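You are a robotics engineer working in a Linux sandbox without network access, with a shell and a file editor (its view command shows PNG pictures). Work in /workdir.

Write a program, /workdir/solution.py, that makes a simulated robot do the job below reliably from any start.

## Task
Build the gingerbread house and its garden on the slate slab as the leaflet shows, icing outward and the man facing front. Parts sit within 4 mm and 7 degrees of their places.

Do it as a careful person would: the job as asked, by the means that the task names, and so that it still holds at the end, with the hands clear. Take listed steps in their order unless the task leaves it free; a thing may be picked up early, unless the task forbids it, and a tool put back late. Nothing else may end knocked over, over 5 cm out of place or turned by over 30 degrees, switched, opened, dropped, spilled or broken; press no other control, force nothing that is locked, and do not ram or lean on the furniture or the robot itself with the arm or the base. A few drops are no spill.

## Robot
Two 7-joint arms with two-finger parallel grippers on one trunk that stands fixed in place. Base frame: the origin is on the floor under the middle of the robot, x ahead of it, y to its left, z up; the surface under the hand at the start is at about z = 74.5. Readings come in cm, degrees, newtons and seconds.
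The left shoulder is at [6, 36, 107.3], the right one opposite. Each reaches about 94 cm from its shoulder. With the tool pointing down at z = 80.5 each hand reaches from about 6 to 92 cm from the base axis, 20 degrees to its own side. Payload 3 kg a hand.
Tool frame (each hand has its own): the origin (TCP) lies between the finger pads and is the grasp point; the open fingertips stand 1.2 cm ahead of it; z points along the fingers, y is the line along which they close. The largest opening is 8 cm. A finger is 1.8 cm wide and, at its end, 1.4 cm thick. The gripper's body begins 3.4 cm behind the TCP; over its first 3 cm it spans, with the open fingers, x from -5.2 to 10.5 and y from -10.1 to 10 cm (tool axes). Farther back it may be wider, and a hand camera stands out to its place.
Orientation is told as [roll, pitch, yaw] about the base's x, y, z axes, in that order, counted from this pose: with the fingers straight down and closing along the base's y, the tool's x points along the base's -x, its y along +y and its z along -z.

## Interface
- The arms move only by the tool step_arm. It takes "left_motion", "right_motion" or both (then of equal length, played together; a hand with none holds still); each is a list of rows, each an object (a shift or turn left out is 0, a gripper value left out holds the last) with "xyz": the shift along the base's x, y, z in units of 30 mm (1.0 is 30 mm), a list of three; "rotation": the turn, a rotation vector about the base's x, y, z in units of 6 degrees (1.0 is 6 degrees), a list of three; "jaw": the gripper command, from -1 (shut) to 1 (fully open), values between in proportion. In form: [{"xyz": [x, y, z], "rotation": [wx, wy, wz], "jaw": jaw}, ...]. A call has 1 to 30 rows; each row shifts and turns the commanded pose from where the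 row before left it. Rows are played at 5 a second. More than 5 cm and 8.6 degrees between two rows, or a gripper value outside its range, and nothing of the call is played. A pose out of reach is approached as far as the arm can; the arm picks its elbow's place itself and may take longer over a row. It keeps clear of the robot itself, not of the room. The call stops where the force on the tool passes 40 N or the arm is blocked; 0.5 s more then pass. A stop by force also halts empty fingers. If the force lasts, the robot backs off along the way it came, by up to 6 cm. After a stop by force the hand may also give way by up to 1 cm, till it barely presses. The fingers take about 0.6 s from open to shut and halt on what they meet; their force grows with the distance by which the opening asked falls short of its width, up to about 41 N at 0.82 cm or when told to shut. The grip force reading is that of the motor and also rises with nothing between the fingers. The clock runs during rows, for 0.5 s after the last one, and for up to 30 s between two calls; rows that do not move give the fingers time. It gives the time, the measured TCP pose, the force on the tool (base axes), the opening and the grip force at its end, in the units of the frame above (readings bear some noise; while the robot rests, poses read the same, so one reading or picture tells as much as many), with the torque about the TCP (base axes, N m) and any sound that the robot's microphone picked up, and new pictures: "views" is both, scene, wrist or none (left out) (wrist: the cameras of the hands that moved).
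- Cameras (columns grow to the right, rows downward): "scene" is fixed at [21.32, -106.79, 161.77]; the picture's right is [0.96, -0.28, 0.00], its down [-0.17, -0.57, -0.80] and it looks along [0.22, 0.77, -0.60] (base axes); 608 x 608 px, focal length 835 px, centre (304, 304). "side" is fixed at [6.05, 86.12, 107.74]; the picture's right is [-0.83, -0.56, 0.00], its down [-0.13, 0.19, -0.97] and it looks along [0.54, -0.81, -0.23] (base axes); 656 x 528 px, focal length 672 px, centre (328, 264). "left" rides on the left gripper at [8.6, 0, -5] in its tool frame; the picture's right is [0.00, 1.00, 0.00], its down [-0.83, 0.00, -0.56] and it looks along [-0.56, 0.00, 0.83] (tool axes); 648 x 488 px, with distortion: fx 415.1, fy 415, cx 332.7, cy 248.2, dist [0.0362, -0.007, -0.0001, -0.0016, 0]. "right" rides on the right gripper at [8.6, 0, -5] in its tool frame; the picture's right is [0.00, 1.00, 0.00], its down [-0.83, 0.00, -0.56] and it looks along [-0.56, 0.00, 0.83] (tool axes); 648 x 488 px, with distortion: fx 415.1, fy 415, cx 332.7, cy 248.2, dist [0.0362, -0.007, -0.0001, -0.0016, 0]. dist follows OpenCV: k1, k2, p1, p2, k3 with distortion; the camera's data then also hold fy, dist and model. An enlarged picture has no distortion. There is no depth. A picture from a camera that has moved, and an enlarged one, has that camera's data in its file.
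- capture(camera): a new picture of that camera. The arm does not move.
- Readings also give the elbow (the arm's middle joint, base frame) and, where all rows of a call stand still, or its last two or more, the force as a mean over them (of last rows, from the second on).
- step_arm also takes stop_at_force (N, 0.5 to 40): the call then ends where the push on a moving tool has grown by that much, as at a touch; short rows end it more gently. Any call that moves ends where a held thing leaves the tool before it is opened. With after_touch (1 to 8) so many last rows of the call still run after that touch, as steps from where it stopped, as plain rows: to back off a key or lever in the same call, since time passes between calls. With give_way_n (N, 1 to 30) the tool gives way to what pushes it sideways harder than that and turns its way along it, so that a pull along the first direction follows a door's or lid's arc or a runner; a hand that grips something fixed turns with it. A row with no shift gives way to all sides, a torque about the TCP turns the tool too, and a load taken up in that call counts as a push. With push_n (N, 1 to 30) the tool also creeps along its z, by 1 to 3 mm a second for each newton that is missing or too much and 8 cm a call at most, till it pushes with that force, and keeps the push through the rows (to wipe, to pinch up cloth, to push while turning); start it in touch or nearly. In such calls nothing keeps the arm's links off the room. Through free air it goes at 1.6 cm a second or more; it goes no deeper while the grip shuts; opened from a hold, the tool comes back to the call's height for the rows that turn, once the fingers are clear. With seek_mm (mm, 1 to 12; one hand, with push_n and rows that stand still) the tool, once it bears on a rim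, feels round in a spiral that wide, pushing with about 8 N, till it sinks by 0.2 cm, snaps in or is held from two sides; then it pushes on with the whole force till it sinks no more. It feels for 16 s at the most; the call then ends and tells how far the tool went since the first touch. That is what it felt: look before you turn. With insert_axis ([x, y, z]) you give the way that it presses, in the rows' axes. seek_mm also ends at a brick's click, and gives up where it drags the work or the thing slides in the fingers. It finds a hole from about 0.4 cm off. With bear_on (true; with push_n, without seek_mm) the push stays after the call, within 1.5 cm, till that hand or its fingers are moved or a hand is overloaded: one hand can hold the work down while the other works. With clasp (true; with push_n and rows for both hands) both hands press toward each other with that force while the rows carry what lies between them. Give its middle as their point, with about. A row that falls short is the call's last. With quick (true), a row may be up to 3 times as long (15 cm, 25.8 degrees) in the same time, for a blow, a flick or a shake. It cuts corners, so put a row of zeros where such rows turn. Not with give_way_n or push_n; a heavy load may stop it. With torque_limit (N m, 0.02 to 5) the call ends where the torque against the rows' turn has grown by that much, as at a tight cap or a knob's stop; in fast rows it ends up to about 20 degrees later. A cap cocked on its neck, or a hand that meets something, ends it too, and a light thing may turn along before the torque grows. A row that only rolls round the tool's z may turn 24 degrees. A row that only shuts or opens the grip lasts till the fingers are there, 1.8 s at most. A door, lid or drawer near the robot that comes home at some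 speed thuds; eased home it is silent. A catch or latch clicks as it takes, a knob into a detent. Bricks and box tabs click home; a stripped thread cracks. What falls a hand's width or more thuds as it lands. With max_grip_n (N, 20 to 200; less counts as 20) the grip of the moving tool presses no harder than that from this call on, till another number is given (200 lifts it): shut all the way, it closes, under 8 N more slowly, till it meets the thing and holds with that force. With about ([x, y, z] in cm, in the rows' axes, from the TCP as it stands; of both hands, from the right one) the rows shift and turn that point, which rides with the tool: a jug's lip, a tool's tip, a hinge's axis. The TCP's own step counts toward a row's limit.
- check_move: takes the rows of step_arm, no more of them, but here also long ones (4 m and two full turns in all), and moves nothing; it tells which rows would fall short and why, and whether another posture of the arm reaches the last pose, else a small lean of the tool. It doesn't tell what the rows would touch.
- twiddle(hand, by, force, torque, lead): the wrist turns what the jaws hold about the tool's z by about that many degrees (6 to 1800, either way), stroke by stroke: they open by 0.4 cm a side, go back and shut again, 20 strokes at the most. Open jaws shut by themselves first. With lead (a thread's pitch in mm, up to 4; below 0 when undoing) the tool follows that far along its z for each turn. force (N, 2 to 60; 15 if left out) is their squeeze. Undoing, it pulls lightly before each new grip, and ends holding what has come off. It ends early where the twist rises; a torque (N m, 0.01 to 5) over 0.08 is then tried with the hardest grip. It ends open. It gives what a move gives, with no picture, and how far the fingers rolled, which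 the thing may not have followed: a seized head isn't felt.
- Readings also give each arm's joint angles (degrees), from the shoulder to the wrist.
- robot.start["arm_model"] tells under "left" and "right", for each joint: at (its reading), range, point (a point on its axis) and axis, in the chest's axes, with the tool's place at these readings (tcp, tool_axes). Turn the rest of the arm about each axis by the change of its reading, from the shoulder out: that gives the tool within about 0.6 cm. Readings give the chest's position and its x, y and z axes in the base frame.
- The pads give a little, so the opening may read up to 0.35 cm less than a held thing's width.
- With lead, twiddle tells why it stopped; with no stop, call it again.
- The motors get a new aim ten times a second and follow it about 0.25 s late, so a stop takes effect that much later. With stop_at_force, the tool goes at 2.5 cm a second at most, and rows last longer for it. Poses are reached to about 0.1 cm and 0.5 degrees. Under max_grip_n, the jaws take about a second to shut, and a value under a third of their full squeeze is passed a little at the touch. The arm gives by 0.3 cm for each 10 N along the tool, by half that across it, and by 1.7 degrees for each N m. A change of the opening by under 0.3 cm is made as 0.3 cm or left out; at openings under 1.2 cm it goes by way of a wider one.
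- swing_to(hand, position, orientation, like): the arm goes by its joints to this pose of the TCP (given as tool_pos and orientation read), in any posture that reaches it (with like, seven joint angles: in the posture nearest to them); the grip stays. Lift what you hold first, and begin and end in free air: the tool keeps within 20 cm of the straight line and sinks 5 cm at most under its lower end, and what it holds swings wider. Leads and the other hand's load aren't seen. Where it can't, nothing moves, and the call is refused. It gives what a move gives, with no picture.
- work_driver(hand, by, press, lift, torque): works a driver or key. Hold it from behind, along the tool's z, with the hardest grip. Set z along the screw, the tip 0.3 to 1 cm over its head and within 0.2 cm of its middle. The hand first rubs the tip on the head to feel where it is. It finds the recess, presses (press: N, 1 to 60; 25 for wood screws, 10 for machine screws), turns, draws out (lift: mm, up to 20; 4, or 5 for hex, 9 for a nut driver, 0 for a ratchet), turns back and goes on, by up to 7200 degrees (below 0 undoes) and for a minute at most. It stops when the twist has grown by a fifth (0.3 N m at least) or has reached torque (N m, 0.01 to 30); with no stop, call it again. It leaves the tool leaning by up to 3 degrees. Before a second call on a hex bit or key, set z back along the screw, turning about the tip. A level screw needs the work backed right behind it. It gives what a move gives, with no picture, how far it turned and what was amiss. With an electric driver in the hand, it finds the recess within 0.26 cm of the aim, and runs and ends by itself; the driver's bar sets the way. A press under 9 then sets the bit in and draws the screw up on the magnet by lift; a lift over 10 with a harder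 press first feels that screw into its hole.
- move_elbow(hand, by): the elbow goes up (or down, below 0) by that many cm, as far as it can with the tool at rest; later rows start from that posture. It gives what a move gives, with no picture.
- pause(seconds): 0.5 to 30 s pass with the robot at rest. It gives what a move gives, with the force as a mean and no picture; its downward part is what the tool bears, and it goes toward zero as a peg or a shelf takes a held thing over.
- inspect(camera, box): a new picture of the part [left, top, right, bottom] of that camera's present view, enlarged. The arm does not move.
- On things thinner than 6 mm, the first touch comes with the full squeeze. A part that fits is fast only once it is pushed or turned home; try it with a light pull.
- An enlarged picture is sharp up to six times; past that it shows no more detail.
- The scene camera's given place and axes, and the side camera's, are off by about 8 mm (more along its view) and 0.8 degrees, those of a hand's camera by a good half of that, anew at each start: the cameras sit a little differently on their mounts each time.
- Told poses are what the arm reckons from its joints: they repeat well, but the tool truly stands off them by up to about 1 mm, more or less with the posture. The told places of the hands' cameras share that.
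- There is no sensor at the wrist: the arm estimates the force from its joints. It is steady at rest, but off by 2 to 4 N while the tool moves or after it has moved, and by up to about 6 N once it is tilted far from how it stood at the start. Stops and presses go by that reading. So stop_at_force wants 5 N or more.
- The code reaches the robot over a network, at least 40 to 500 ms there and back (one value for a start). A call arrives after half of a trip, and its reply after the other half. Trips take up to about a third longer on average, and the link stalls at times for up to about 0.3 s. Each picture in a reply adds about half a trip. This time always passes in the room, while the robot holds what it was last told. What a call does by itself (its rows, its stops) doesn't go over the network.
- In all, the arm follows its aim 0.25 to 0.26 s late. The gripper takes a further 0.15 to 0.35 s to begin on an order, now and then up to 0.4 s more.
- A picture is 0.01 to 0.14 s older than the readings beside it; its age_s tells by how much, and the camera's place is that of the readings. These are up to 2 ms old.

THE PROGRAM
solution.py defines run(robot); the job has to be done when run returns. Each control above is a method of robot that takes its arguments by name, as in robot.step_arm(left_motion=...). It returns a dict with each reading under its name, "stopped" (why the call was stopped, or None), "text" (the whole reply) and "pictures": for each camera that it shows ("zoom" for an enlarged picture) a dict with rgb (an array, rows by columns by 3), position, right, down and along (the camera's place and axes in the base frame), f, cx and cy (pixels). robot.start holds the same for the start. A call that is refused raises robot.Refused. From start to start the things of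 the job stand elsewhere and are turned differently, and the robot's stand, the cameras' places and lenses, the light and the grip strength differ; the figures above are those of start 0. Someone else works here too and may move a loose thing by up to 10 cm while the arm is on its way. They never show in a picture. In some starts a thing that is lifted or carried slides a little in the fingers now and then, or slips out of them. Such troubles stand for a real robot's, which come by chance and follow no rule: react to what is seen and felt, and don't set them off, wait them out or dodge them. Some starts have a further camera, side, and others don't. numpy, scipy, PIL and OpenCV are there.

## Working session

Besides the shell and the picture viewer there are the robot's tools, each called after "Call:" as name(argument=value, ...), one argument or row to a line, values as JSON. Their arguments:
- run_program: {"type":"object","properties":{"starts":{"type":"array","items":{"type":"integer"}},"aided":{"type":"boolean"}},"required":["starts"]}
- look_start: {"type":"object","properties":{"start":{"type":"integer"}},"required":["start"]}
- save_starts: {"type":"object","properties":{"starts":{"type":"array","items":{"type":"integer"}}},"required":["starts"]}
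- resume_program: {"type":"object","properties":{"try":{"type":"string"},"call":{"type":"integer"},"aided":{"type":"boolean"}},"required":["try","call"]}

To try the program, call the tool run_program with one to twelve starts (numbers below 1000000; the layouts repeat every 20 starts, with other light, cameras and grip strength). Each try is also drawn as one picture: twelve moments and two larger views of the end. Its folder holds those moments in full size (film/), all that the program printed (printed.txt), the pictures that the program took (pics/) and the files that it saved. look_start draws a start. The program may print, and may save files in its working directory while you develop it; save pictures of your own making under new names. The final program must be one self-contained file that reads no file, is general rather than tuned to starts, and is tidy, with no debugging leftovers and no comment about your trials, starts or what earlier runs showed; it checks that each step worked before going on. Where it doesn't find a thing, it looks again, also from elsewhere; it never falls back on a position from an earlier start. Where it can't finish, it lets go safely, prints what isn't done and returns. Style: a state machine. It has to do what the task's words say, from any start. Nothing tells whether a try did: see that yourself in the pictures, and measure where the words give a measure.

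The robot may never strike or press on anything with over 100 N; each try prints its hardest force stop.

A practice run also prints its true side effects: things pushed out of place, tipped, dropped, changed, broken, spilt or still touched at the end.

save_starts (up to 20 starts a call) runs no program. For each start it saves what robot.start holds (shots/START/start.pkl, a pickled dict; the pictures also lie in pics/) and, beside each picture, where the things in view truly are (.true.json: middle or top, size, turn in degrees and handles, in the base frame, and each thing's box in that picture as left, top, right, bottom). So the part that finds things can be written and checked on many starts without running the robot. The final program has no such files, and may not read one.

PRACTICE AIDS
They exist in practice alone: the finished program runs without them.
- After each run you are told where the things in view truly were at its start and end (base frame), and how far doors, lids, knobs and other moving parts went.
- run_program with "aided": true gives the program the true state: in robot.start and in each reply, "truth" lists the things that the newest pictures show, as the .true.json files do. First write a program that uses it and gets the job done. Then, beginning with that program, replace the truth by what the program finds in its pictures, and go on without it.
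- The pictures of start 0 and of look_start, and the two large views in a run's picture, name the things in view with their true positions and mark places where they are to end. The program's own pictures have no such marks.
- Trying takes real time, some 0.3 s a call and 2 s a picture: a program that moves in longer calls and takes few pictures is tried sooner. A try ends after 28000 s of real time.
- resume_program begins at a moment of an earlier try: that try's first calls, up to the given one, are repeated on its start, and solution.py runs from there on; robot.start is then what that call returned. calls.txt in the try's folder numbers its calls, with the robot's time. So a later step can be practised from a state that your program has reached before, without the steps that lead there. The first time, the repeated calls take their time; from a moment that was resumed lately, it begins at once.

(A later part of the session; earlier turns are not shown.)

```bash
cd /workdir && cat src/d_fit.py src/e_find.py
```

```text
# ---------------------------------------------------------------- fitting shapes to pictures

@dataclass(eq=False)
class Thing:
    kind: str
    pose: np.ndarray

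    @property
    def shape(self):
        return SHAPES[self.kind]

    @property
    def middle(self):
        return apply(self.pose, self.shape.middle)

    def solids(self):
        return [(solid, self.pose) for solid in self.shape.solids]

    def at(self, pose):
        return Thing(self.kind, pose)


class View:
    """A picture, the camera's pose (x right, y down, z ahead) and the hands that may hide things."""

    def __init__(self, picture, pose, hands, cast):
        self.rgb = picture["rgb"].astype(np.float32)
        self.pose, self.hands, self.cast = pose, hands, cast
        self.focal = np.array([picture["f"], picture.get("fy", picture["f"])])
        self.centre = np.array([picture["cx"], picture["cy"]]) - 0.5
        self.distortion = picture.get("dist", np.zeros(5))
        self.size = np.array(self.rgb.shape[1::-1])
        self.blurs = {}

    @property
    def eye(self):
        return self.pose[:3, 3]

    def project(self, points):
        local = (points - self.eye) @ self.pose[:3, :3]
        x, y = np.moveaxis(local[..., :2] / np.maximum(local[..., 2:], 1e-3), -1, 0)
        k1, k2, p1, p2, _ = self.distortion
        r2 = np.minimum(x * x + y * y, 2.0)
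        radial = 1 + k1 * r2 + k2 * r2 * r2
        x, y = (x * radial + 2 * p1 * x * y + p2 * (r2 + 2 * x * x),
                y * radial + 2 * p2 * x * y + p1 * (r2 + 2 * y * y))
        return np.stack([x, y], -1) * self.focal + self.centre

    def contains(self, pixels, border=3):
        return ((pixels > border) & (pixels < self.size - 1 - border)).all(-1)

    def shows(self, points, blockers, margin=0.15):
        """Which points are in the picture and not behind a hand or one of the blockers."""
        shown = self.contains(self.project(points))
        for solid, pose in self.hands + blockers:
            if shown.any():
                to_own = inverse(pose)
                shown[shown] = ~solid.hides(apply(to_own, points[shown]), apply(to_own, self.eye), margin)
        return shown

    def sample(self, pixels, blur):
        if blur not in self.blurs:
            self.blurs[blur] = cv2.GaussianBlur(self.rgb, (0, 0), blur)
        return cv2.remap(self.blurs[blur], pixels.astype(np.float32), None, cv2.INTER_LINEAR,
                         borderMode=cv2.BORDER_REPLICATE)

    def lookup(self, image, points):
        pixels = np.clip(self.project(points) + 0.5, 0, self.size - 1).astype(int)
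        return image[pixels[..., 1], pixels[..., 0]]

    def cover(self, solids):
        """A mask of the picture where these solids are."""
        mask = np.zeros(self.size[::-1], np.uint8)
        for solid, pose in solids:
            corners = apply(pose, solid.corners)
            if ((corners - self.eye) @ self.pose[:3, 2]).min() > 1:
                low, high = np.split(self.project(corners).round().astype(np.int32), 2)
                sides = np.stack([low, high, np.roll(high, 1, 0), np.roll(low, 1, 0)], 1)
                for polygon in [low, high, *sides]:
                    cv2.fillPoly(mask, [polygon], 1)
        return cv2.dilate(mask, None) > 0

    @cached_property
    def tint(self):
        """For each pixel, the logarithms of red over green and of green over blue."""
        return -np.diff(np.log(cv2.GaussianBlur(self.rgb, (0, 0), 0.6) + 6), axis=2)

    @cached_property
    def scale(self):
        """Pixels for each cm at the table."""
        return self.focal[0] * max(-self.pose[2, 2], 0.5) / (self.eye[2] - TABLE_HEIGHT)

    @cached_property
    def colours(self):
        """How much each pixel looks like each of the kit's colours, from 0 to 1."""
        def ramp(values, none, full):
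            return np.clip((values - none) / (full - none), 0, 1).astype(np.float32)

        red, yellow = np.moveaxis(self.tint - self.cast, 2, 0)
        blue = cv2.GaussianBlur(self.rgb[..., 2], (0, 0), 0.6) + 10
        around = cv2.morphologyEx(blue, cv2.MORPH_OPEN, disc(0.9 * self.scale))
        speck = cv2.morphologyEx(red.astype(np.float32), cv2.MORPH_TOPHAT, disc(0.45 * self.scale))
        maps = {"brown": ramp(red - yellow / 2, 0.12, 0.18) * ramp(red, 0.26, 0.36),
                "green": ramp(red, 0.05, -0.12) * ramp(yellow, 0.15, 0.3),
                "red": np.maximum(ramp(red - yellow / 2, 0.38, 0.55), ramp(speck, 0.25, 0.45)),
                "yellow": ramp(yellow - red, 0.22, 0.38) * ramp(red, -0.05, 0.05),
                "grey": ramp(np.hypot(red, yellow), 0.17, 0.1) * ramp(blue, 40, 60),
                "white": ramp(blue / around, 1.15, 1.45) * ramp(yellow, 0.5, 0.3)}
        maps["bare"] = 1 - cv2.dilate(np.maximum(maps["white"], maps["yellow"]), disc(0.1 * self.scale))
        return maps


def disc(radius):
    return cv2.getStructuringElement(cv2.MORPH_ELLIPSE, (2 * round(radius) + 1,) * 2)


def visible_edges(shape, pose, view, blockers):
    """Indices of the shape's edge points that the view shows, with a weight and a side for each."""
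    eye = apply(inverse(pose), view.eye)
    point, way, a, b = shape.edges.transpose(1, 0, 2)
    sight = unit(eye - point)
    facing_a, facing_b = (sight * a).sum(1), (sight * b).sum(1)
    outline = np.where(shape.painted, facing_a > 0.3, facing_a * facing_b < 0)
    crease = ~shape.painted & (np.minimum(facing_a, facing_b) > 0.15) & ((a * b).sum(1) < 0.6)
    chosen = np.flatnonzero((outline | crease) & (np.abs((sight * way).sum(1)) < 0.93))
    outward = np.where(shape.painted[:, None], b, unit(a + b))
    lifted = point + 0.04 * np.where(shape.painted[:, None], a, outward)
    chosen = chosen[view.contains(view.project(apply(pose, point[chosen])))]
    for solid in shape.solids:
        chosen = chosen[~solid.hides(lifted[chosen], eye, 0.01)]
    chosen = chosen[view.shows(apply(pose, (lifted + 0.3 * sight)[chosen]), blockers)]
    return chosen, outline[chosen], outward[chosen]


@dataclass
class Matches:
    """For each edge point of a shape, the strongest edges of a picture near it."""
    slopes: np.ndarray
    offsets: np.ndarray
    strengths: np.ndarray
    weights: np.ndarray
    noise: np.ndarray


def match_edges(shape, pose, view, blockers, pivot, spread, slack):
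    """Searches across each visible edge, as far as the spread of the pose may have moved it."""
    chosen, outline, outward = visible_edges(shape, pose, view, blockers)
    if len(chosen) < 4:
        return None
    points = apply(pose, shape.edges[chosen, 0])
    ways, outward = shape.edges[chosen, 1] @ pose[:3, :3].T, outward @ pose[:3, :3].T
    across = unit(np.cross(ways, points - view.eye))
    across *= np.sign((across * outward).sum(1) + 1e-9)[:, None]
    pixels = view.project(points)
    along = unit(view.project(points + 0.01 * ways) - pixels)
    normal = along @ np.array([[0, 1], [-1, 0]])
    scale = ((view.project(points + 0.01 * across) - pixels) * normal).sum(1) * 100
    normal, scale = normal * np.sign(scale)[:, None], np.abs(scale)

    own = across @ pivot[:3, :3]
    slopes = np.c_[own, np.radians(np.cross(apply(inverse(pivot), points), own))]
    reach = np.median(scale * (2.5 * np.linalg.norm(slopes * spread, axis=1) + slack)) + 3
    step = 0.7 * 2 ** int(np.clip(np.log2(max(reach / 28, np.median(scale) / 60, 1)) + 0.5, 0, 3))
    ticks = step * np.arange(-int(reach / step) - 2, int(reach / step) + 3)
    lines = pixels[:, None] + ticks[:, None] * normal[:, None]
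    profile = np.mean([view.sample(lines + k * step * along[:, None], step) for k in (-1.7, 0, 1.7)], axis=0)
    change = profile[:, 2:] - profile[:, :-2]
    steepness = np.linalg.norm(change, axis=2)
    before, peak, after = steepness[:, :-2], steepness[:, 1:-1], steepness[:, 2:]
    offsets = ticks[2:-2] + step * (before - after) / np.minimum(2 * (before - 2 * peak + after), -1e-9)
    contrast = peak / (profile[:, 2:-2].mean(2) + 40)
    strengths = ((peak >= before) & (peak > after)) * contrast ** 2 / (contrast ** 2 + 0.07 ** 2)
    unexpected = (change[:, 1:-1].sum(2) > 0) == shape.brighter[chosen, None]
    strengths *= np.where(unexpected & outline[:, None], 0.45, 1.0)
    best = np.argsort(-strengths, axis=1)[:, :2 + int(min(len(ticks) / 10, 5))]
    breadth = shape.girth[chosen] * scale * (np.abs((across * outward).sum(1)) + 0.01)
    return Matches(slopes, np.take_along_axis(offsets, best, 1) / scale[:, None],
                   np.take_along_axis(strengths, best, 1),
                   np.where(outline, 1.0, 0.3) * np.minimum(breadth / 2.5, 1), np.hypot(0.025, 0.8 / scale))


@dataclass
class Fit:
    change: np.ndarray
    support: float = 0.0
    seen: float = 0.0


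def settle(matches, steps, so_far, spread, widths):
    """Draws each of the trial steps to the nearest strong edges; gives the best and its support."""
    for width in widths:
        width = np.hypot(width, matches.noise)
        misses = matches.offsets - (steps @ matches.slopes.T)[..., None]
        likeness = matches.strengths * np.exp(-0.5 * (misses / width[:, None]) ** 2)
        nearest = likeness.argmax(2)[..., None]
        likeness, misses = (np.take_along_axis(a, nearest, 2)[..., 0] for a in (likeness, misses))
        weights = matches.weights * likeness / (likeness + 0.15) / width ** 2 / 3
        normal = np.einsum("mn,ni,nj->mij", weights, matches.slopes, matches.slopes, optimize=True)
        pull = (weights * misses) @ matches.slopes - (steps + so_far) / spread ** 2
        steps = steps + np.linalg.solve(normal + np.diag(spread ** -2.0), pull[..., None])[..., 0]
    score = np.log(likeness + 0.15) @ matches.weights / 3 - 0.5 * (((steps + so_far) / spread) ** 2).sum(1)
    best = score.argmax()
    return steps[best], np.average(likeness[best], weights=matches.weights)


def fit(shape, pose, views, spread, blockers, pivot):
    """The small change of the pose after which the shape's edges agree best with the pictures.

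    The spread tells how far off the pose may be, along and about the axes of the pivot.
    """
    spread = np.array(spread, float)
    trials = np.random.default_rng(0).normal(size=(100, 6)) * spread
    rounds = [(1.0, 0.1, trials, [0.2, 0.2, 0.14, 0.1, 0.07, 0.05, 0.05]),
              (0.2, 0.15, trials[:12] * 0.2, [0.1, 0.07, 0.05, 0.03, 0.02]),
              (0.0, 0.1, trials[:1] * 0, [0.04, 0.02, 0.01, 0, 0, 0.03])]
    so_far, result = np.zeros(6), Fit(np.eye(4))
    for share, slack, steps, widths in rounds:
        found = [match_edges(shape, result.change @ pose, view, blockers, pivot, share * spread, slack)
                 for view in views]
        found = [m for m in found if m]
        if not found:
            return Fit(np.eye(4))
        count = min(m.offsets.shape[1] for m in found)
        thinning = 1 + sum(len(m.noise) for m in found) * len(steps) // 30000
        matches = Matches(*(np.concatenate(parts)[::thinning] for parts in zip(
            *[(m.slopes, m.offsets[:, :count], m.strengths[:, :count], m.weights, m.noise) for m in found])))
        step, support = settle(matches, np.r_[[np.zeros(6)], steps[1:]], so_far, spread, widths)
        so_far = so_far + step
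        result = Fit(pivot @ twist(so_far) @ inverse(pivot), support, matches.weights.sum())
    return result


# ---------------------------------------------------------------- finding things

DOUBTFUL, CONVINCING, CLEAR = 0.25, 0.37, 0.53
STICK_REST_HEIGHT = 1.3


@dataclass
class Sighting:
    """A thing as fitted to pictures: how well they agree, from 0 to 1, and how much of it they show."""
    thing: Thing
    agreement: float
    seen: float

    @property
    def merit(self):
        return self.agreement * min(1.0, self.seen / 25)

    @property
    def confirmed(self):
        return self.merit > CONVINCING

    @property
    def refuted(self):
        return self.seen > 15 and self.agreement < DOUBTFUL


def blockers_for(thing, others):
    """The solids of the other things that are near enough to hide the thing."""
    return [solid for other in others if other is not thing
            and np.linalg.norm(other.middle - thing.middle) < 22 + other.shape.radius for solid in other.solids()]


def colour_agreement(thing, views, blockers):
    """How well the pictures have the thing's colours where it would show them and not around it."""
    shape, hits = thing.shape, defaultdict(list)
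    for view in views:
        hidden = view.cover(view.hands + [(solid, pose) for solid, pose in blockers if solid.colour == shape.colour]
                            + thing.solids())
        halo = apply(thing.pose, shape.halo)
        halo = halo[view.contains(view.project(halo)) & ~view.lookup(hidden, halo)]
        hits["halo"] += list(1 - view.lookup(view.colours[shape.colour], halo))
        for colour, spots in shape.spots.items():
            points, normals = apply(thing.pose, spots[:, 0]), spots[:, 1] @ thing.pose[:3, :3].T
            sight = unit(view.eye - points)
            chosen = few(np.flatnonzero((sight * normals).sum(1) > 0.2), 80)
            chosen = chosen[view.shows((points + 0.25 * sight)[chosen], blockers + thing.solids(), 0.0)]
            image = view.colours[colour]
            image = image if colour == "bare" else cv2.dilate(image, disc(0.1 * view.scale))
            hits[colour] += list(view.lookup(image, points[chosen]))
    weights = [min(len(found), 16) * (0.3 if colour == "red" else 1) for colour, found in hits.items()]
    rates = [np.log(0.15 + 0.85 * np.mean(found)) if found else 0 for found in hits.values()]
    return np.exp(np.average(rates, weights=weights)) if hits[shape.colour] else 0.0


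def refine(thing, views, things, spread):
    """Fits a thing to the pictures. The spread tells how far off it may be, along and about the base's axes."""
    blockers = blockers_for(thing, things)
    result = fit(thing.shape, thing.pose, views, spread, blockers, shift(*thing.middle))
    return sighting_of(thing.at(result.change @ thing.pose), result, views, blockers)


def sighting_of(thing, result, views, blockers):
    return Sighting(thing, result.support * colour_agreement(thing, views, blockers), result.seen)


def refine_either_way(part, views, things, spread):
    """Fits a part whose iced face may have been taken for its bare one."""
    sighting = refine(part, views, things, spread)
    if part.kind not in PLATES or "bare" not in part.shape.spots:
        return sighting
    others = [thing for thing in things if thing is not part]
    reverse = refine(part.at(part.pose @ turn("z", 180)), views, others, spread)
    return reverse if reverse.merit > 1.2 * sighting.merit else sighting


def squeeze(kind):
    """A held biscuit is a little narrower along the line of the grip."""
    return np.diag([1, {"stick": 1.0, "roof": 0.97}.get(kind, 0.95), 1, 1])


def refine_held(part, views, things, hand):
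    """Fits a part that may have slid or turned in the fingers, trying the smaller slides first."""
    blockers, sightings = blockers_for(part, things), []
    wide = (0.9, 0.2, 0.9, 4, 10, 4)
    starts = [(0, 0, (0.4, 0.12, 0.4, 1, 4, 1)), (0, 0, wide)]
    starts += [(slide, angle, wide) for slide in (0.3, 1.5) for angle in (0, 20, -20, 40, -40, 65, -65)]
    for slide, angle, spread in starts:
        in_hand = shift(z=slide) @ turn("y", angle) @ inverse(hand) @ part.pose
        result = fit(part.shape, hand @ squeeze(part.kind) @ in_hand, views, spread, blockers, hand)
        sightings.append(sighting_of(part.at(result.change @ hand @ in_hand), result, views, blockers))
        best = max(sightings, key=lambda sighting: sighting.merit * (1.1 if sighting is sightings[0] else 1))
        if best.merit > (CLEAR if len(sightings) < 2 else CONVINCING):
            break
    return best


def level_slab(pose):
    """The slab's pose as it lies on the table."""
    return shift(*pose[:2, 3], TABLE_HEIGHT + SLAB_THICKNESS) @ turn("z", heading(pose[:3, 0]))


def calibrate_cameras(arms, slab, views):
    """Finds the slab's exact place, and each camera's mount and colour cast, from (arm, view) pairs of the slab."""
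    top = slab.shape.spots["grey"]
    top = apply(slab.pose, top[top[:, 1, 2] > 0.9, 0])
    for arm in arms:
        tints = [view.lookup(view.tint, top[view.shows(top, [])]) for owner, view in views if owner is arm]
        if len(tints) < 3:
            raise Trouble(f"the {arm.side} camera has too few views of the slab")
        arm.cast = np.median(np.concatenate(tints), axis=0)
    records = [(arms.index(arm), view, view.pose @ inverse(arm.mount)) for arm, view in views]
    for arm, view in views:
        view.cast = arm.cast

    def misses(values, seen):
        pose, mounts = shift(*values[:2], slab.pose[2, 3]) @ turn("z", values[2]), values[3:].reshape(2, 6)
        return np.concatenate([mounts.ravel() / 0.6] + [
            difference(pose, told @ twist(mounts[index]) @ relative) / (0.06, 0.06, 0.06, 0.25, 0.25, 0.1)
            for index, told, relative in seen])

    values = np.r_[slab.pose[:2, 3], heading(slab.pose[:3, 0]), np.zeros(12)]
    for spread in ((0.7, 0.7, 0.6, 0.8, 0.8, 1.2), (0.4, 0.4, 0.4, 0.8, 0.8, 0.8)):
        sightings = [refine(slab, [view], [], spread) for _, view, _ in records]
        seen = [(index, told, inverse(view.pose) @ sighting.thing.pose)
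                for (index, view, told), sighting in zip(records, sightings) if sighting.confirmed]
        solution = least_squares(misses, values, args=(seen,), loss="soft_l1")
        values = solution.x
        slab.pose = shift(*values[:2], slab.pose[2, 3]) @ turn("z", values[2])
        for index, view, told in records:
            arms[index].mount = twist(values[3:].reshape(2, 6)[index])
            view.pose = told @ arms[index].mount
    if len(seen) < len(records) - 2 or np.abs(solution.fun).max() > 10:
        raise Trouble("the pictures of the slab don't agree")


class Evidence:
    """What the colours of some pictures say for or against a kind of thing, where no known thing is."""

    def __init__(self, kind, views, known):
        self.kind, self.shape, self.views, self.maps = kind, SHAPES[kind], views, []
        main = self.shape.colour
        for view in views:
            covered = view.cover([s for t in known if t.kind not in SUPPORTS for s in t.solids()])
            blind = view.cover(view.hands + [s for t in known if t.shape.colour == main or t.kind == "leaflet"
                                             for s in t.solids()])
            blind[[0, -1]] = blind[:, [0, -1]] = True
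            if main == "white":
                blind |= covered
            maps = {}
            for colour in self.shape.spots:
                image = cv2.dilate(view.colours[colour], disc(view.scale * (0.1 if colour in (main, "bare") else 0.3)))
                image = image - (0.9 if colour == "bare" else 0.4)
                maps[colour] = np.where(blind | (covered & (image < 0)), 0, image)
            self.maps.append(maps)

    def admits(self, points, slack):
        """Which of the points may lie on the thing."""
        votes = np.array([view.lookup(cv2.dilate(maps[self.shape.colour], disc(slack * view.scale)), points)
                          for view, maps in zip(self.views, self.maps)])
        return (votes.max(0) > 0.3) & (votes.min(0) > -0.1)

    def scores(self, turns, middles):
        """How well the thing fits with these rotation matrices and places of its middle."""
        shape, total = self.shape, np.zeros(len(middles))
        turns = np.broadcast_to(turns, (len(middles), 3, 3)).transpose(0, 2, 1).astype(np.float32)
        for view, maps in zip(self.views, self.maps):
            inside = view.contains(view.project(middles), -40)
            own, places = turns[inside], middles[inside, None]
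            sight = own @ unit(view.eye - middles[inside])[..., None]
            total[inside] -= 1.5 * view.lookup(maps[shape.colour], (few(shape.halo, 24) - shape.middle) @ own + places).mean(1)
            for colour, spots in shape.spots.items():
                weight, spots = (3.0, few(spots, 50)) if colour == shape.colour else (2.5 / len(maps), few(spots, 16))
                facing = (spots[:, 1] @ sight)[..., 0] > 0.15
                hits = view.lookup(maps[colour], (spots[:, 0] - shape.middle) @ own + places)
                total[inside] += weight * (hits * facing).sum(1) / (facing.sum(1) + 1)
        return total

    def best(self, turns, middles, scores, count):
        """The best poses that differ from each other."""
        poses = []
        while len(poses) < count and len(scores) and scores.max() > 0.8:
            i = scores.argmax()
            poses.append(frame(*turns[i].T, middles[i]) @ shift(*-self.shape.middle))
            alike = (turns * turns[i]).sum((1, 2)) > 1 + 2 * np.cos(np.radians(25))
            scores = np.where(alike & (np.linalg.norm(middles - middles[i], axis=1) < 1.5), 0, scores)
        return poses


def laid_out(evidence):
    """Likely poses of a thing that stands or lies as it was laid out, each with its spread."""
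    kind, shape = evidence.kind, evidence.shape
    foot = SLAB_THICKNESS if kind == "slab" else BOARD_THICKNESS + STICK_REST_HEIGHT * (kind == "stick")
    pitch, step = (1.0, 6) if kind == "slab" else (0.6, 9)
    cells = np.mgrid[15:90:pitch, -75:75:pitch, 0:1].reshape(3, -1).T + (TABLE_HEIGHT + foot) * UP
    cells = cells[evidence.admits(cells + np.median(shape.spots[shape.colour][:, 0, 2]) * UP, 0.6)]
    middles = few(cells, 2500) + shape.middle[2] * UP
    turns = np.array([turn("z", angle)[:3, :3] for angle in range(0, 360, step)])
    scores = np.concatenate([evidence.scores(rotation, middles) for rotation in turns])
    poses = evidence.best(np.repeat(turns, len(middles), 0), np.tile(middles, (len(turns), 1)), scores, 8)
    lean = {"roof": 4.0, "slab": 1.0}.get(kind, 0.5)
    return [(pose, (0.5, 0.5, 0.3, lean, lean, 4)) for pose in poses]


def tumbled(evidence):
    """Likely poses of a part that may lie in any way, found by trying many and improving the best."""
    shape, random = evidence.shape, np.random.default_rng(0)
    cells = np.mgrid[15:90:0.8, -75:75:0.8, TABLE_HEIGHT + 0.5:TABLE_HEIGHT + 15:0.8].reshape(3, -1).T
    cells = cells[evidence.admits(cells, 0.2)]
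    if not len(cells):
        return []

    def rated(turns, middles):
        matrices = turns.as_matrix()
        lowest = (matrices[:, 2] @ (shape.solids[0].corners - shape.middle).T).min(1) + middles[:, 2]
        return evidence.scores(matrices, middles) - 2 * np.maximum(TABLE_HEIGHT - lowest, 0)

    count, climbers, trials = 12000, 150, 8
    half_turns = Rotation.from_rotvec(np.r_[180 * np.eye(3), np.zeros((15, 3))], degrees=True)
    flat = (Rotation.from_rotvec(random.uniform(0, 360, (count // 2, 1)) * UP, degrees=True)
            * Rotation.from_rotvec(random.choice([0, 90, 180, 270], (count // 2, 1)) * (1, 0, 0), degrees=True))
    turns = Rotation.concatenate([flat, Rotation.from_quat(random.normal(size=(count // 2, 4)))])
    middles = random.choice(cells, count) - turns.apply(0.7 * (random.choice(shape.skin, count) - shape.middle))
    scores = rated(turns, middles)
    chosen = np.argsort(-scores)[:climbers]
    for size in np.geomspace(1.0, 0.15, 20):
        parents = np.repeat(chosen, trials)
        steps = size * random.normal(size=(len(parents), 6)) * (random.random((len(parents), 6)) < 0.6)
        flips = random.integers(len(half_turns), size=len(parents))
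        steps[::trials], flips[::trials] = 0, len(half_turns) - 1
        turns = turns[parents] * Rotation.from_rotvec(20 * steps[:, 3:], degrees=True) * half_turns[flips]
        middles = middles[parents] + steps[:, :3]
        scores = rated(turns, middles)
        chosen = scores.reshape(-1, trials).argmax(1) + np.arange(0, len(scores), trials)
    poses = evidence.best(turns[chosen].as_matrix(), middles[chosen], scores[chosen], 10)
    return [(pose, (0.4, 0.4, 0.4, 5, 5, 5)) for pose in poses]


def depths(thing, other):
    """How far points of the thing's skin lie inside the other thing."""
    return -other.shape.distance(apply(inverse(other.pose) @ thing.pose, thing.shape.skin))


def overlap(thing, other):
    return (depths(thing, other) > (0.25 if other.kind in SUPPORTS else 0)).mean() > 0.15


def identify(kinds, guesses, views, known, admissible=lambda thing: True):
    """Those of the wanted things that the pictures show, apart from the known ones; the clearest first."""
    found, kinds = [], list(kinds)
    while kinds and views:
        others, count = known + found, len(found)
        sightings = [refine(Thing(kind, pose), views, others, spread)
                     for kind in sorted(set(kinds)) for pose, spread in guesses(Evidence(kind, views, others))]
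        for sighting in sorted(sightings, key=lambda sighting: -sighting.merit):
            thing = sighting.thing
            if (sighting.confirmed and thing.kind in kinds and admissible(thing)
                    and not any(overlap(thing, other) for other in known + found)):
                found.append(thing)
                kinds.remove(thing.kind)
        if len(found) == count:
            break
    return found


def board_under(kind, parts, views):
    """The board, found by the parts that stand in their places on it and by its edges; or None."""
    pairs = [(part.pose[:3, 3] * (1, 1, 0), np.array([x, y, 0]))
             for part in parts for name, x, y in BOARDS[kind] if name == part.kind]
    options = []
    for (a, own_a), (b, own_b) in combinations(pairs, 2):
        pose = shift(*a) @ turn("z", heading(b - a) - heading(own_b - own_a)) @ shift(*-own_a)
        count = sum(np.linalg.norm(apply(pose, own) - point) < 0.5 for point, own in pairs)
        options += [(count + np.linalg.norm(b - a) / 100, pose)] if count > 1 else []
    if not options:
        return None
    found = Thing(kind, moved(max(options, key=lambda option: option[0])[1], (TABLE_HEIGHT + BOARD_THICKNESS) * UP))
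    result = fit(found.shape, found.pose, views, (0.2, 0.2, 0.02, 0.02, 0.02, 0.7), blockers_for(found, parts), found.pose)
    return found.at(result.change @ found.pose)
```

```bash
cd /workdir && cat src/f_plan.py
```

```text
# ---------------------------------------------------------------- planning

PICK_TILT, PLACE_TILT = 60.0, 50.0
STAND_OFF = 13.0
BOARD_CLEARANCE = TABLE_HEIGHT + 1.8
# Ways out from among the things: the shift and the turn for each cm of height.
STRAIGHT_UP = np.r_[UP, 0, 0, 0]
SLANTWISE = STRAIGHT_UP + np.random.default_rng(0).normal(size=(40, 6)) * (0.3, 0.3, 0, 1.5, 1.5, 0)

# Grips across a plate's edges: the middle (x, z), the closing line's angle from x, and the width.
EDGE_GRIPS = {"wall": [(x, 3.0, 90, 6.0) for x in (-5.55, -2.5, 0, 2.5, 5.55)],
              "door gable": [(side * 3.8, 2.4, 0, 4.8) for side in (-1, 1)] + [(0, 7.8, 90, 6.8)]
              + [(side * 5.85, 3.52, 90, 7.05) for side in (-1, 1)],
              "plain gable": [(side * 5.85, 3.52, 90, 7.05) for side in (-1, 1)],
              "short tree": [(0, 3.0, 90, 6.0), (0, 0.5, 0, 5.6), (0, 2.7, 0, 4.6), (0, 4.6, 0, 3.6)],
              "tall tree": [(0, 0.5, 0, 5.6), (0, 2.7, 0, 4.6), (0, 4.6, 0, 3.6)],
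              "man": [(0, 3.95, 0, 4.88), (0, 5.5, 0, 2.2), (0, 0.25, 0, 3.8)],
              "fence": [(0, 1.3, 0, 6.4), (0, 2.0, 0, 6.4)] + [(x, 1.7, 90, 3.4) for x in (-0.8, 0.8)]}
# Ways to set the pads on a grip's middle, with a cost: deep, by their tips, by their corners, and a little aslant.
EDGE_HOLDS = [(turn("x", roll) @ shift(aside, 0, -back), cost + abs(roll) / 8) for roll in (0, -7, 7)
              for aside, back, cost in ((0, 0, 0), (0, 0.35, 0.15), (0, 0.65, 0.6), (0, 0.95, 1.2), (0, 1.05, 2.0),
                                        (0.5, 0.92, 1.7), (-0.5, 0.92, 1.7), (0.5, 1.04, 2.4), (-0.5, 1.04, 2.4))]
KNOB_HOLDS = [(shift(z=-back), cost) for back, cost in ((0.6, 0), (0.85, 0.3), (1.1, 0.9))]


def skins(things):
    return np.concatenate([apply(thing.pose, thing.shape.skin) for thing in things] + [np.zeros((0, 3))])


def opening_for(width, play):
    return round(min(width + play, FULL_OPENING), 1)


@dataclass(eq=False)
class Grip:
    """The tool's pose in a part's frame, the width between the pads, and how poor a hold it is."""
    kind: str
    pose: np.ndarray
    width: float
    cost: float = 0.0

    def resembles(self, other):
        return (np.abs(self.pose - other.pose) < (0.3, 0.3, 0.3, 0.9)).all()

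    @cached_property
    def fits(self):
        """Whether the fingers get there, and meet the part first where they are meant to."""
        skin = SHAPES[self.kind].skin
        way_in = np.array([self.pose @ shift(z=-back) for back in (0, 1.5, 3)])
        return (room(finger_solids(round(self.width + 0.4, 1)), self.pose, skin, 0.2) > 0
                and room(finger_solids(opening_for(self.width, GRASP_PLAY)), way_in, skin, 0.3).min() > 0.2)


def grip_centres(kind):
    """Poses whose y is a line to close along, with the width there, a cost, and the ways to set the pads on it."""
    body = SHAPES[kind].solids[0]
    if kind == "stick":
        for y in (0, -3, 3):
            yield shift(y=y) @ turn("z", 90), 1.0, abs(y) / 2, [(shift(z=-0.8), 0)]
        return
    pad = np.mgrid[-0.8:0.81:0.2, -0.8:0.81:0.2].reshape(2, -1).T
    for point in np.mgrid[-5.6:5.7:0.8, -6.6:11:0.6].reshape(2, -1).T:
        depth = -outline_distance(body.outline, np.r_[[point], pad + point])
        if (depth > 0).mean() > 0.35 and depth[0] < 2.1:
            cost = 2 * (depth <= 0).mean() + abs(point[0]) / 4 + 0.5 * max(0, 1.8 - depth[0]) + 2 * (kind == "roof")
            centre = body.pose @ shift(*point, (body.low + body.high) / 2) @ inverse(FACING)
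            yield centre, THICKNESS, cost, [(shift(z=-0.25), 0)]
    for x, z, angle, width in EDGE_GRIPS.get(kind, []):
        yield shift(x, 0, z) @ turn("y", angle) @ turn("z", 90), width, 1.8 + abs(x) / 4, EDGE_HOLDS
    if kind == "roof":
        for y in (0, -3.5, 3.5):
            yield shift(0, y, THICKNESS / 2) @ turn("z", 90), 7.2, 1.8 + abs(y) / 4, EDGE_HOLDS
        for angle in (0, 90):
            yield shift(z=THICKNESS + 0.8) @ turn("z", angle), 1.7, 0, KNOB_HOLDS


@lru_cache(maxsize=None)
def grips(kind):
    """All grips that keep the hand's body off the part itself."""
    shape, found = SHAPES[kind], []
    points = np.r_[shape.solids[0].corners, few(shape.skin, 100)]
    rounds = np.array([turn("y", angle) @ turn("z", flip) @ FINGERS_DOWN
                       for angle in range(0, 360, 15) for flip in (0, 180)])
    for centre, width, cost, holds in grip_centres(kind):
        for hold, extra in holds:
            poses = centre @ rounds @ hold
            found += [Grip(kind, pose, width, cost + extra + 2.5 * (0.4 - spare))
                      for pose, spare in zip(poses, room(HAND_BODY, poses, points, 0.4)) if spare > 0.25]
    return found


def equivalents(kind, pose):
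    """The poses in which a part looks the same."""
    if kind == "stick":
        return [pose @ turn("z", flip) @ turn("y", roll) for flip in (0, 180) for roll in range(0, 360, 15)]
    return [pose, pose @ turn("z", 180)] if kind in ("roof", "short tree", "tall tree", "fence") else [pose]


def slant(tools, limit):
    """A cost for how far the tool is from pointing down; infinite beyond the limit."""
    tilts = np.degrees(np.arccos(np.clip(-tools[..., 2, 2], -1, 1)))
    return np.where(tilts < limit, tilts ** 2 / 2500, np.inf)


def floor_under(part):
    return min(lowest(part.shape.solids, part.pose), TABLE_HEIGHT + BOARD_THICKNESS + 0.3)


def crowding(tool, opening, points, floor, slack=0.0):
    """A cost for how little room the hand has at this pose and on its way there; infinite for none."""
    way_in = np.array([tool @ shift(z=-back) for back in (0.0, 1.5, APPROACH)])
    body, fingers = lowest(HAND_BODY, tool) - BOARD_CLEARANCE + 0.8, lowest(finger_solids(opening), tool) - floor
    if fingers + slack > 0.07 and body + slack > 0.3:
        body = min(body, room(HAND_BODY, way_in, points, 1.2).min())
    if fingers + slack > 0.07 and body + slack > 0.3:
        fingers = min(fingers, room(finger_solids(opening), way_in, points, 0.4).min())
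    return 2.5 * (1.2 - body) + 3 * (0.4 - fingers) if fingers + slack > 0.07 and body + slack > 0.3 else np.inf


def strain(arm, tool, rise):
    """A cost for how near the arm is to its limits at this pose and above it; infinite where it cannot get there."""
    cost = 0.0
    for pose in (tool, moved(tool, rise * UP), tool @ shift(z=-APPROACH)):
        joints = arm.chain.solve(pose)
        failures = sum(np.less(gap(pose, dead_end), (3, 20)).all() for dead_end in arm.dead_ends)
        if joints is None or failures > 1:
            return np.inf
        cost = max(cost, max(AT_EASE - arm.chain.ease(joints), 0) / 8 + abs(joints[2]) / 100 + 2 * failures)
    return cost


def arm_gap(arm, joints, other, other_joints):
    (a, a_radii), (b, b_radii) = arm.chain.spheres(joints), other.chain.spheres(other_joints)
    return (np.linalg.norm(a[:, None] - b, axis=2) - a_radii[:, None] - b_radii).min()


@dataclass
class Plan:
    """A hand and its grip; where the part goes to, and how far above that it is let go."""
    cost: float = np.inf
    arm: Arm = None
    grip: Grip = None
    goal: np.ndarray = None
    drop: float = 0.0

    def __bool__(self):
        return bool(self.cost < np.inf)

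    def plus(self, cost):
        return replace(self, cost=self.cost + cost)


def cheapest(plans):
    return min(plans, key=lambda plan: plan.cost, default=Plan())


class Planner:
    """Chooses hands and grips for one part among the other things, and avoids grips that have failed."""

    def __init__(self, arms, part, target, rise, others, failures):
        self.arms, self.part, self.rise, self.others = arms, part, rise, others
        self.goals = equivalents(part.kind, target)
        self.around = skins(others)
        self.at_part, self.at_target = (self.around[np.linalg.norm(self.around - pose[:3, 3], axis=1) < 30]
                                        for pose in (part.pose, target))
        self.grips = grips(part.kind)
        self.poses = np.array([grip.pose for grip in self.grips])
        self.costs = np.array([grip.cost + 1.5 * sum(map(grip.resembles, failures)) for grip in self.grips])
        self.pick_slants = slant(part.pose @ self.poses, PICK_TILT)
        self.place_slants = np.min([slant(goal @ self.poses, PLACE_TILT) for goal in self.goals], axis=0)
        self.floor = floor_under(part)
        self.fitting, self.setting = lru_cache(None)(self.fitting), lru_cache(None)(self.setting)

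    def taking(self, index):
        """A plan for each hand that can take the part where it lies with the grip of this number."""
        grip = self.grips[index]
        tool = self.part.pose @ grip.pose
        cost = crowding(tool, opening_for(grip.width, GRASP_PLAY), self.at_part, self.floor)
        if cost == np.inf or not grip.fits:
            return []
        cost += self.costs[index] + self.pick_slants[index]
        plans = [Plan(cost + strain(arm, tool, 3) + np.linalg.norm(tool[:3, 3] - arm.chain.shoulder) / 60, arm, grip)
                 for arm in self.arms]
        return list(filter(None, plans))

    def fitting(self, grip, slack=0.0):
        """Plans for how a hand with this grip has room at the part's place."""
        opening, slants = opening_for(grip.width, RELEASE_PLAY), slant(np.array(self.goals) @ grip.pose, PLACE_TILT + 40 * slack)
        plans = [cheapest(Plan(slants[i] + 2.5 * drop + crowding(moved(self.goals[i] @ grip.pose, drop * UP), opening, self.at_target, 0, slack),
                               None, grip, self.goals[i], drop) for drop in (0.05, 0.35))
                 for i in np.argsort(slants)[:6] if slants[i] < np.inf]
        return list(filter(None, plans))

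    def setting(self, arm, grip, slack=0.0):
        """The best way for this hand and grip to set the part in its place."""
        return cheapest(replace(plan, arm=arm).plus(strain(arm, plan.goal @ grip.pose, self.rise))
                        for plan in self.fitting(grip, slack))

    def transfer(self):
        """The best plan by which one hand takes the part and sets it in."""
        best, bounds = Plan(), self.costs + self.pick_slants + self.place_slants
        for index in np.argsort(bounds):
            if bounds[index] + 0.6 >= best.cost:
                break
            best = cheapest([best] + [self.setting(plan.arm, plan.grip).plus(plan.cost) for plan in self.taking(index)])
        return best

    @cached_property
    def takings(self):
        """All plans to take the part, the best first."""
        plans = [plan for index in np.flatnonzero(self.pick_slants < np.inf) for plan in self.taking(index)]
        return sorted(plans, key=lambda plan: plan.cost)

    def fetch(self):
        """The best plan to take the part, only to put it down again."""
        return cheapest(self.takings)

    def relay(self):
        """The best plan to take the part such that the other hand can take it over and set it in."""
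        tried, plans = [], []
        for plan in self.takings:
            if not any(plan.arm is earlier.arm and plan.grip.resembles(earlier.grip) for earlier in tried):
                tried.append(plan)
                plans += filter(None, [plan.plus(self.handover(plan.arm, plan.grip).cost)])
            if len(plans) == 8 or len(tried) == 40:
                break
        return cheapest(plans)

    def handover(self, giver, held, meeting=None):
        """The best plan for the other hand to take the part over; its goal is where the hands meet."""
        taker = next(arm for arm in self.arms if arm is not giver)
        skin = few(hand_skin(opening_for(held.width, RELEASE_PLAY)), 700)
        skin = np.concatenate([apply(held.pose @ shift(z=-back), skin) for back in (0, 5)])
        options, bounds = [], self.costs + self.place_slants
        apart = self.poses[:, :3, 2] @ held.pose[:3, 2] < 0.4
        for index in (i for i in np.argsort(bounds) if apart[i] and bounds[i] < np.inf):
            grip = self.grips[index]
            way_in = np.array([grip.pose @ shift(z=-back) for back in (0, 4, 8)])
            if len(options) < 40 and self.fitting(grip, 0.0) and grip.fits:
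                spare = room(HAND_BODY + finger_solids(opening_for(grip.width, GRASP_PLAY)), way_in, skin, 2.0).min()
                if spare > 0.6 and self.setting(taker, grip):
                    options.append(self.setting(taker, grip).plus(self.costs[index] + 2 - spare))
        for plan in sorted(options, key=lambda plan: plan.cost)[:12]:
            for pose in self.meetings(giver, held, plan.grip) if meeting is None else [meeting]:
                if self.can_meet(pose, (giver, held), (taker, plan.grip)):
                    return replace(plan, goal=pose)
        return Plan()

    def meetings(self, giver, held, grip):
        """Poses of the part in which both hands come slantwise from above, each from its own side."""
        a, b = held.pose[:3, 2], grip.pose[:3, 2]
        up, across = -unit(a + b), unit(b - a) * giver.chain.outward
        level = inverse(frame(np.cross(across, up), across, up, self.part.shape.middle))
        middle = self.goals[0][:3, 3]
        for height, ahead, aside, yaw in product((11, 17, 24), (0, 8), (0, -14, 14), (0, -35, 35, -70, 70)):
            yield shift(middle[0] + ahead, aside, TABLE_HEIGHT + height) @ turn("z", yaw) @ level

    def can_meet(self, pose, *hands):
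        """Whether both hands reach the part there, with room around them and between the arms."""
        postures = []
        for arm, grip in hands:
            tools = np.array([pose @ grip.pose @ shift(z=-back) for back in (0, STAND_OFF)])
            postures.append([arm.chain.solve(tool) for tool in tools])
            if (any(joints is None for joints in postures[-1]) or lowest(HAND_BODY, tools[0]) < BOARD_CLEARANCE + 1.5
                    or room(HAND_BODY + finger_solids(FULL_OPENING), tools, self.around, 2).min() < 2):
                return False
        return (room(self.part.shape.solids, pose, self.around, 2) >= 2
                and all(arm_gap(hands[0][0], postures[0][i], hands[1][0], postures[1][1 - i]) > 3.5 for i in (0, 1)))


def grounded(part, around):
    """The part as it comes to lie on the table, a board or the slab; None where the ground is not flat."""
    pose, solids = part.pose, part.shape.solids
    if part.kind in PLATES:
        normal = pose[:3, 1] * np.sign(pose[2, 1])
        tilt = unit(np.cross(normal, UP)) * np.degrees(np.arccos(min(normal[2], 1)))
        pose = shift(*part.middle) @ twist(np.r_[0, 0, 0, tilt]) @ shift(*-part.middle) @ pose
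    for ground in TABLE_HEIGHT + np.array([0, BOARD_THICKNESS, SLAB_THICKNESS]):
        laid = moved(pose, (ground - lowest(solids, pose)) * UP)
        if room(solids, moved(laid, 0.3 * UP), around, 0.3) > 0.2:
            return part.at(laid)
    return None


def is_in_the_open(part, arms, around):
    """Whether a hand can take the part with room to spare."""
    options, floor = grips(part.kind), floor_under(part)
    tools = part.pose @ np.array([grip.pose for grip in options])
    for index in np.flatnonzero(slant(tools, 35) < np.inf):
        grip, tool = options[index], tools[index]
        if (crowding(tool, opening_for(grip.width, GRASP_PLAY), around, floor) < 1.2 and grip.fits
                and any(strain(arm, tool, 3) < 2 for arm in arms)):
            return True
    return False


def presses(part, arms, around):
    """Plans to set the shut fingers on top of the part, the best first."""
    spots = part.shape.spots[part.shape.colour]
    points = apply(part.pose, spots[spots[:, 1] @ part.pose[2, :3] > 0.6, 0])
    points = points[np.argsort(np.linalg.norm(points - part.middle, axis=1))]
    plans = []
    for point, yaw, tilt in product(points[::1 + len(points) // 7], range(0, 360, 20), (0, 25, -25, 45, -45, 58, -58)):
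        tool = shift(*point) @ turn("yz", (tilt, yaw)) @ FINGERS_DOWN @ shift(z=-1.2)
        tool = moved(tool, (point[2] - lowest(finger_solids(0), tool)) * UP)
        cost = crowding(tool, 0, around, TABLE_HEIGHT) + slant(tool, 90) + np.linalg.norm(point - part.middle) / 2
        if cost < np.inf:
            grip = Grip(part.kind, inverse(part.pose) @ tool, 0)
            plans += filter(None, [Plan(cost + strain(arm, tool, 0), arm, grip) for arm in arms])
    return sorted(plans, key=lambda plan: plan.cost)


def dragging(part, arms, slab, others):
    """A plan to draw a lying part, under the shut fingers, by the shortest way to where it can be taken."""
    around, solids = skins(others), part.shape.solids
    around = around[np.linalg.norm(around - part.middle, axis=1) < 35]
    plans = [] if part.kind in PLATES and abs(part.pose[2, 1]) < 0.2 else presses(part, arms, around)
    least_room = min(room(solids, moved(part.pose, 0.2 * UP), around, 0.2), 0.15) - 0.1
    foremost = min(apply(inverse(slab.pose), part.middle)[1], -8)
    moves = product((3, 5, 8, 12), range(0, 360, 30), (0, 30, -30, 60, -60, 90, -90)) if plans else []
    for distance, way, yaw in sorted(moves, key=lambda move: move[0] + abs(move[2]) / 15):
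        step = np.r_[distance * turn("z", way)[:3, 0], yaw * UP]
        poses = np.array([advanced(shift(*part.middle), share * step) @ shift(*-part.middle) @ part.pose
                          for share in np.linspace(0, 1, 2 + int(distance + abs(yaw) / 15))[1:]])
        if (apply(inverse(slab.pose), part.middle + step[:3])[1] < foremost
                or room(solids, shift(z=0.2) @ poses, around, 0.2).min() < least_room):
            continue
        end = grounded(part.at(poses[-1]), around)
        for plan in plans[:60] if end and is_in_the_open(end, arms, around) else []:
            tools = poses @ plan.grip.pose
            if (all(crowding(tool, 0, around, TABLE_HEIGHT) < 2.5 for tool in tools[::-1])
                    and is_steady(plan.arm, part.pose @ plan.grip.pose, tools[-1])):
                return replace(plan, goal=poses[-1])
    return Plan()


def is_steady(arm, start, end):
    """Whether the arm gets from one pose to the other in a straight line without a change of its posture."""
    first = arm.chain.solve(start)
    last = arm.chain.follow(end, first)
    return arm.chain.ease(last) > JOINT_MARGIN and np.abs(last - first).max() < 110 and arm.chain.clears_column(last)


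def way_out(part, others):
    """The direction in which the part comes free most easily."""
    ways = [UP] + [unit((x, y, 1)) for x, y in arc(0, 0, 1, count=6)]
    around = skins(others)
    spare = [room(part.shape.solids, np.array([moved(part.pose, way * far) for far in (1, 2, 3, 4)]), around, 0.3).sum()
             for way in ways]
    return ways[0 if spare[0] > max(spare) - 1.0 else np.argmax(spare)]


def stations(arm, other, centre, others, directions):
    """Those of the camera's distances, azimuths and elevations that are within reach and clear."""
    around = skins(others)
    for direction in directions:
        tool = looking(centre, *direction)
        joints = arm.chain.solve(tool)
        if (joints is not None and tool[0, 3] > 18 and arm_gap(arm, joints, other, other.joints) > 5
                and room(HAND_BODY + finger_solids(FULL_OPENING), tool, around, 4) >= 4):
            yield tool, joints


def viewpoints(arm, other, thing, others, descent):
    """Tool poses from which the arm's camera sees the thing well, now and after a descent; the best first."""
    spots = np.concatenate([few(spots, 60 if colour == thing.shape.colour else 12)
                            for colour, spots in thing.shape.spots.items() if colour != "bare"])
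    points, normals = apply(thing.pose, spots[:, 0]), spots[:, 1] @ thing.pose[:3, :3].T
    standing, centre = blockers_for(thing, others), thing.middle - descent / 2 * UP

    def visibility(eye, lower):
        sight = unit(eye - points + lower)
        shown = np.clip((sight * normals).sum(1), 0, 0.7)
        for solid, pose in standing + [(solid, moved(pose, -lower)) for solid, pose in other.solids()]:
            shown[solid.hides(apply(inverse(pose), points - lower + 0.3 * sight), apply(inverse(pose), eye))] = 0
        return shown.mean()

    found, other_sight = [], unit((other.pose @ CAMERA_PLACE)[:3, 3] - thing.middle)
    for tool, joints in stations(arm, other, centre, others + [thing],
                                 product((28, 36), range(0, 360, 20), (25, 40, 55, 75))):
        eye = (tool @ CAMERA_PLACE)[:3, 3]
        effort = np.linalg.norm(eye - centre) / 200 + np.abs(joints - arm.joints).max() / 800
        sameness = 0.3 * (unit(eye - centre) @ other_sight) ** 2 if other.held else 0
        found.append((min(visibility(eye, lower * UP) for lower in {0, descent}) * (1 - effort - sameness), tool))
    return [tool for _, tool in sorted(found, key=lambda option: -option[0])]


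def routes(arm, other, goal, others, floor):
    """Clear ways to the goal, the lowest first: up to one pose, by the joints to another, and down."""
    around = skins(others)
    load = [(HAND_BODY + finger_solids(round(arm.opening, 1)), np.eye(4))]
    load += [(arm.held.shape.solids, arm.in_hand)] if arm.held else []
    least_gap = min(1.5, arm_gap(arm, arm.joints, other, other.joints) - 0.5)

    def spare(tool):
        return min(room(solids, tool @ pose, around, 2.5) for solids, pose in load)

    def clear(tool, joints):
        return (all(lowest(solids, tool @ pose) > floor + 2 for solids, pose in load) and spare(tool) >= 2.5
                and arm_gap(arm, joints, other, other.joints) > least_gap)

    def climb(foot, seed, way):
        least_room = min(spare(foot), 0.8) - 0.1
        for height in (0, 3, 6, 10, 14, 19, 25) if way is STRAIGHT_UP else (1.5, 3, 4.5, 6, 8, 10, 12, 14, 17, 20):
            tool = advanced(foot, height * way)
            joints = arm.chain.follow(tool, seed) if height else seed
            if height and (arm.chain.ease(joints) < 3 or np.abs(joints - seed).max() > 45
                           or way is not STRAIGHT_UP and spare(tool) < least_room):
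                return
            if clear(tool, joints):
                yield height, tool, joints
            seed = joints

    def ladder(foot, seed):
        rungs = []
        for way in [STRAIGHT_UP, *SLANTWISE]:
            top = max((tool[2, 3] for _, tool, _ in rungs), default=0)
            if top > TABLE_HEIGHT + 19:
                break
            rungs += [rung for rung in climb(foot, seed, way) if rung[1][2, 3] > top]
        return rungs

    final = arm.chain.solve(goal)
    if final is None or arm_gap(arm, final, other, other.joints) < 3:
        return
    for (_, start, first), (_, end, last) in sorted(product(ladder(arm.aim, arm.joints), ladder(goal, final)),
                                                    key=lambda pair: pair[0][0] + pair[1][0]):
        count = int(gap(start, end)[0] / 2 + np.abs(last - first).max() / 10) + 1
        if all(clear(arm.chain.forward(joints)[0], joints) for joints in np.linspace(first, last, count + 2)[1:-1]):
            yield start, end, last


def free_spots(arm, slab, others):
    """Tool poses that have the held part just above the table or a board, the most open places first."""
    around, part = skins(others), arm.held
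    load = [(HAND_BODY + finger_solids(FULL_OPENING), np.eye(4)), (part.shape.solids, arm.in_hand)]
    spots = []
    for x, y in product(range(-40, 41, 4), range(-8, 21, 3)):
        point = apply(slab.pose, (x, y, 0))
        distances = np.linalg.norm(around[:, :2] - point[:2], axis=1)
        ground = around[distances < 1, 2].max(initial=TABLE_HEIGHT)
        if ground < TABLE_HEIGHT + BOARD_THICKNESS + 0.2:
            edge, tall = (distances[around[:, 2] > ground + height].min(initial=15) for height in (0.3, 4))
            spots.append((min(edge, 8) + 0.4 * tall - abs(point[1]) / 10, np.r_[point[:2], ground]))
    for (_, spot), yaw in product(sorted(spots, key=lambda spot: -spot[0]), (0, 45, -45, 90, -90)):
        tool = shift(*spot) @ turn("z", yaw) @ shift(*-part.middle) @ arm.pose
        tool = moved(tool, UP * (spot[2] + 1.6 - min(lowest(solids, tool @ pose) for solids, pose in load)))
        if all(room(solids, tool @ pose, around, 1.5) >= 1.5 for solids, pose in load) and strain(arm, tool, 2) < 2:
            yield moved(tool, 1.5 * UP)
```

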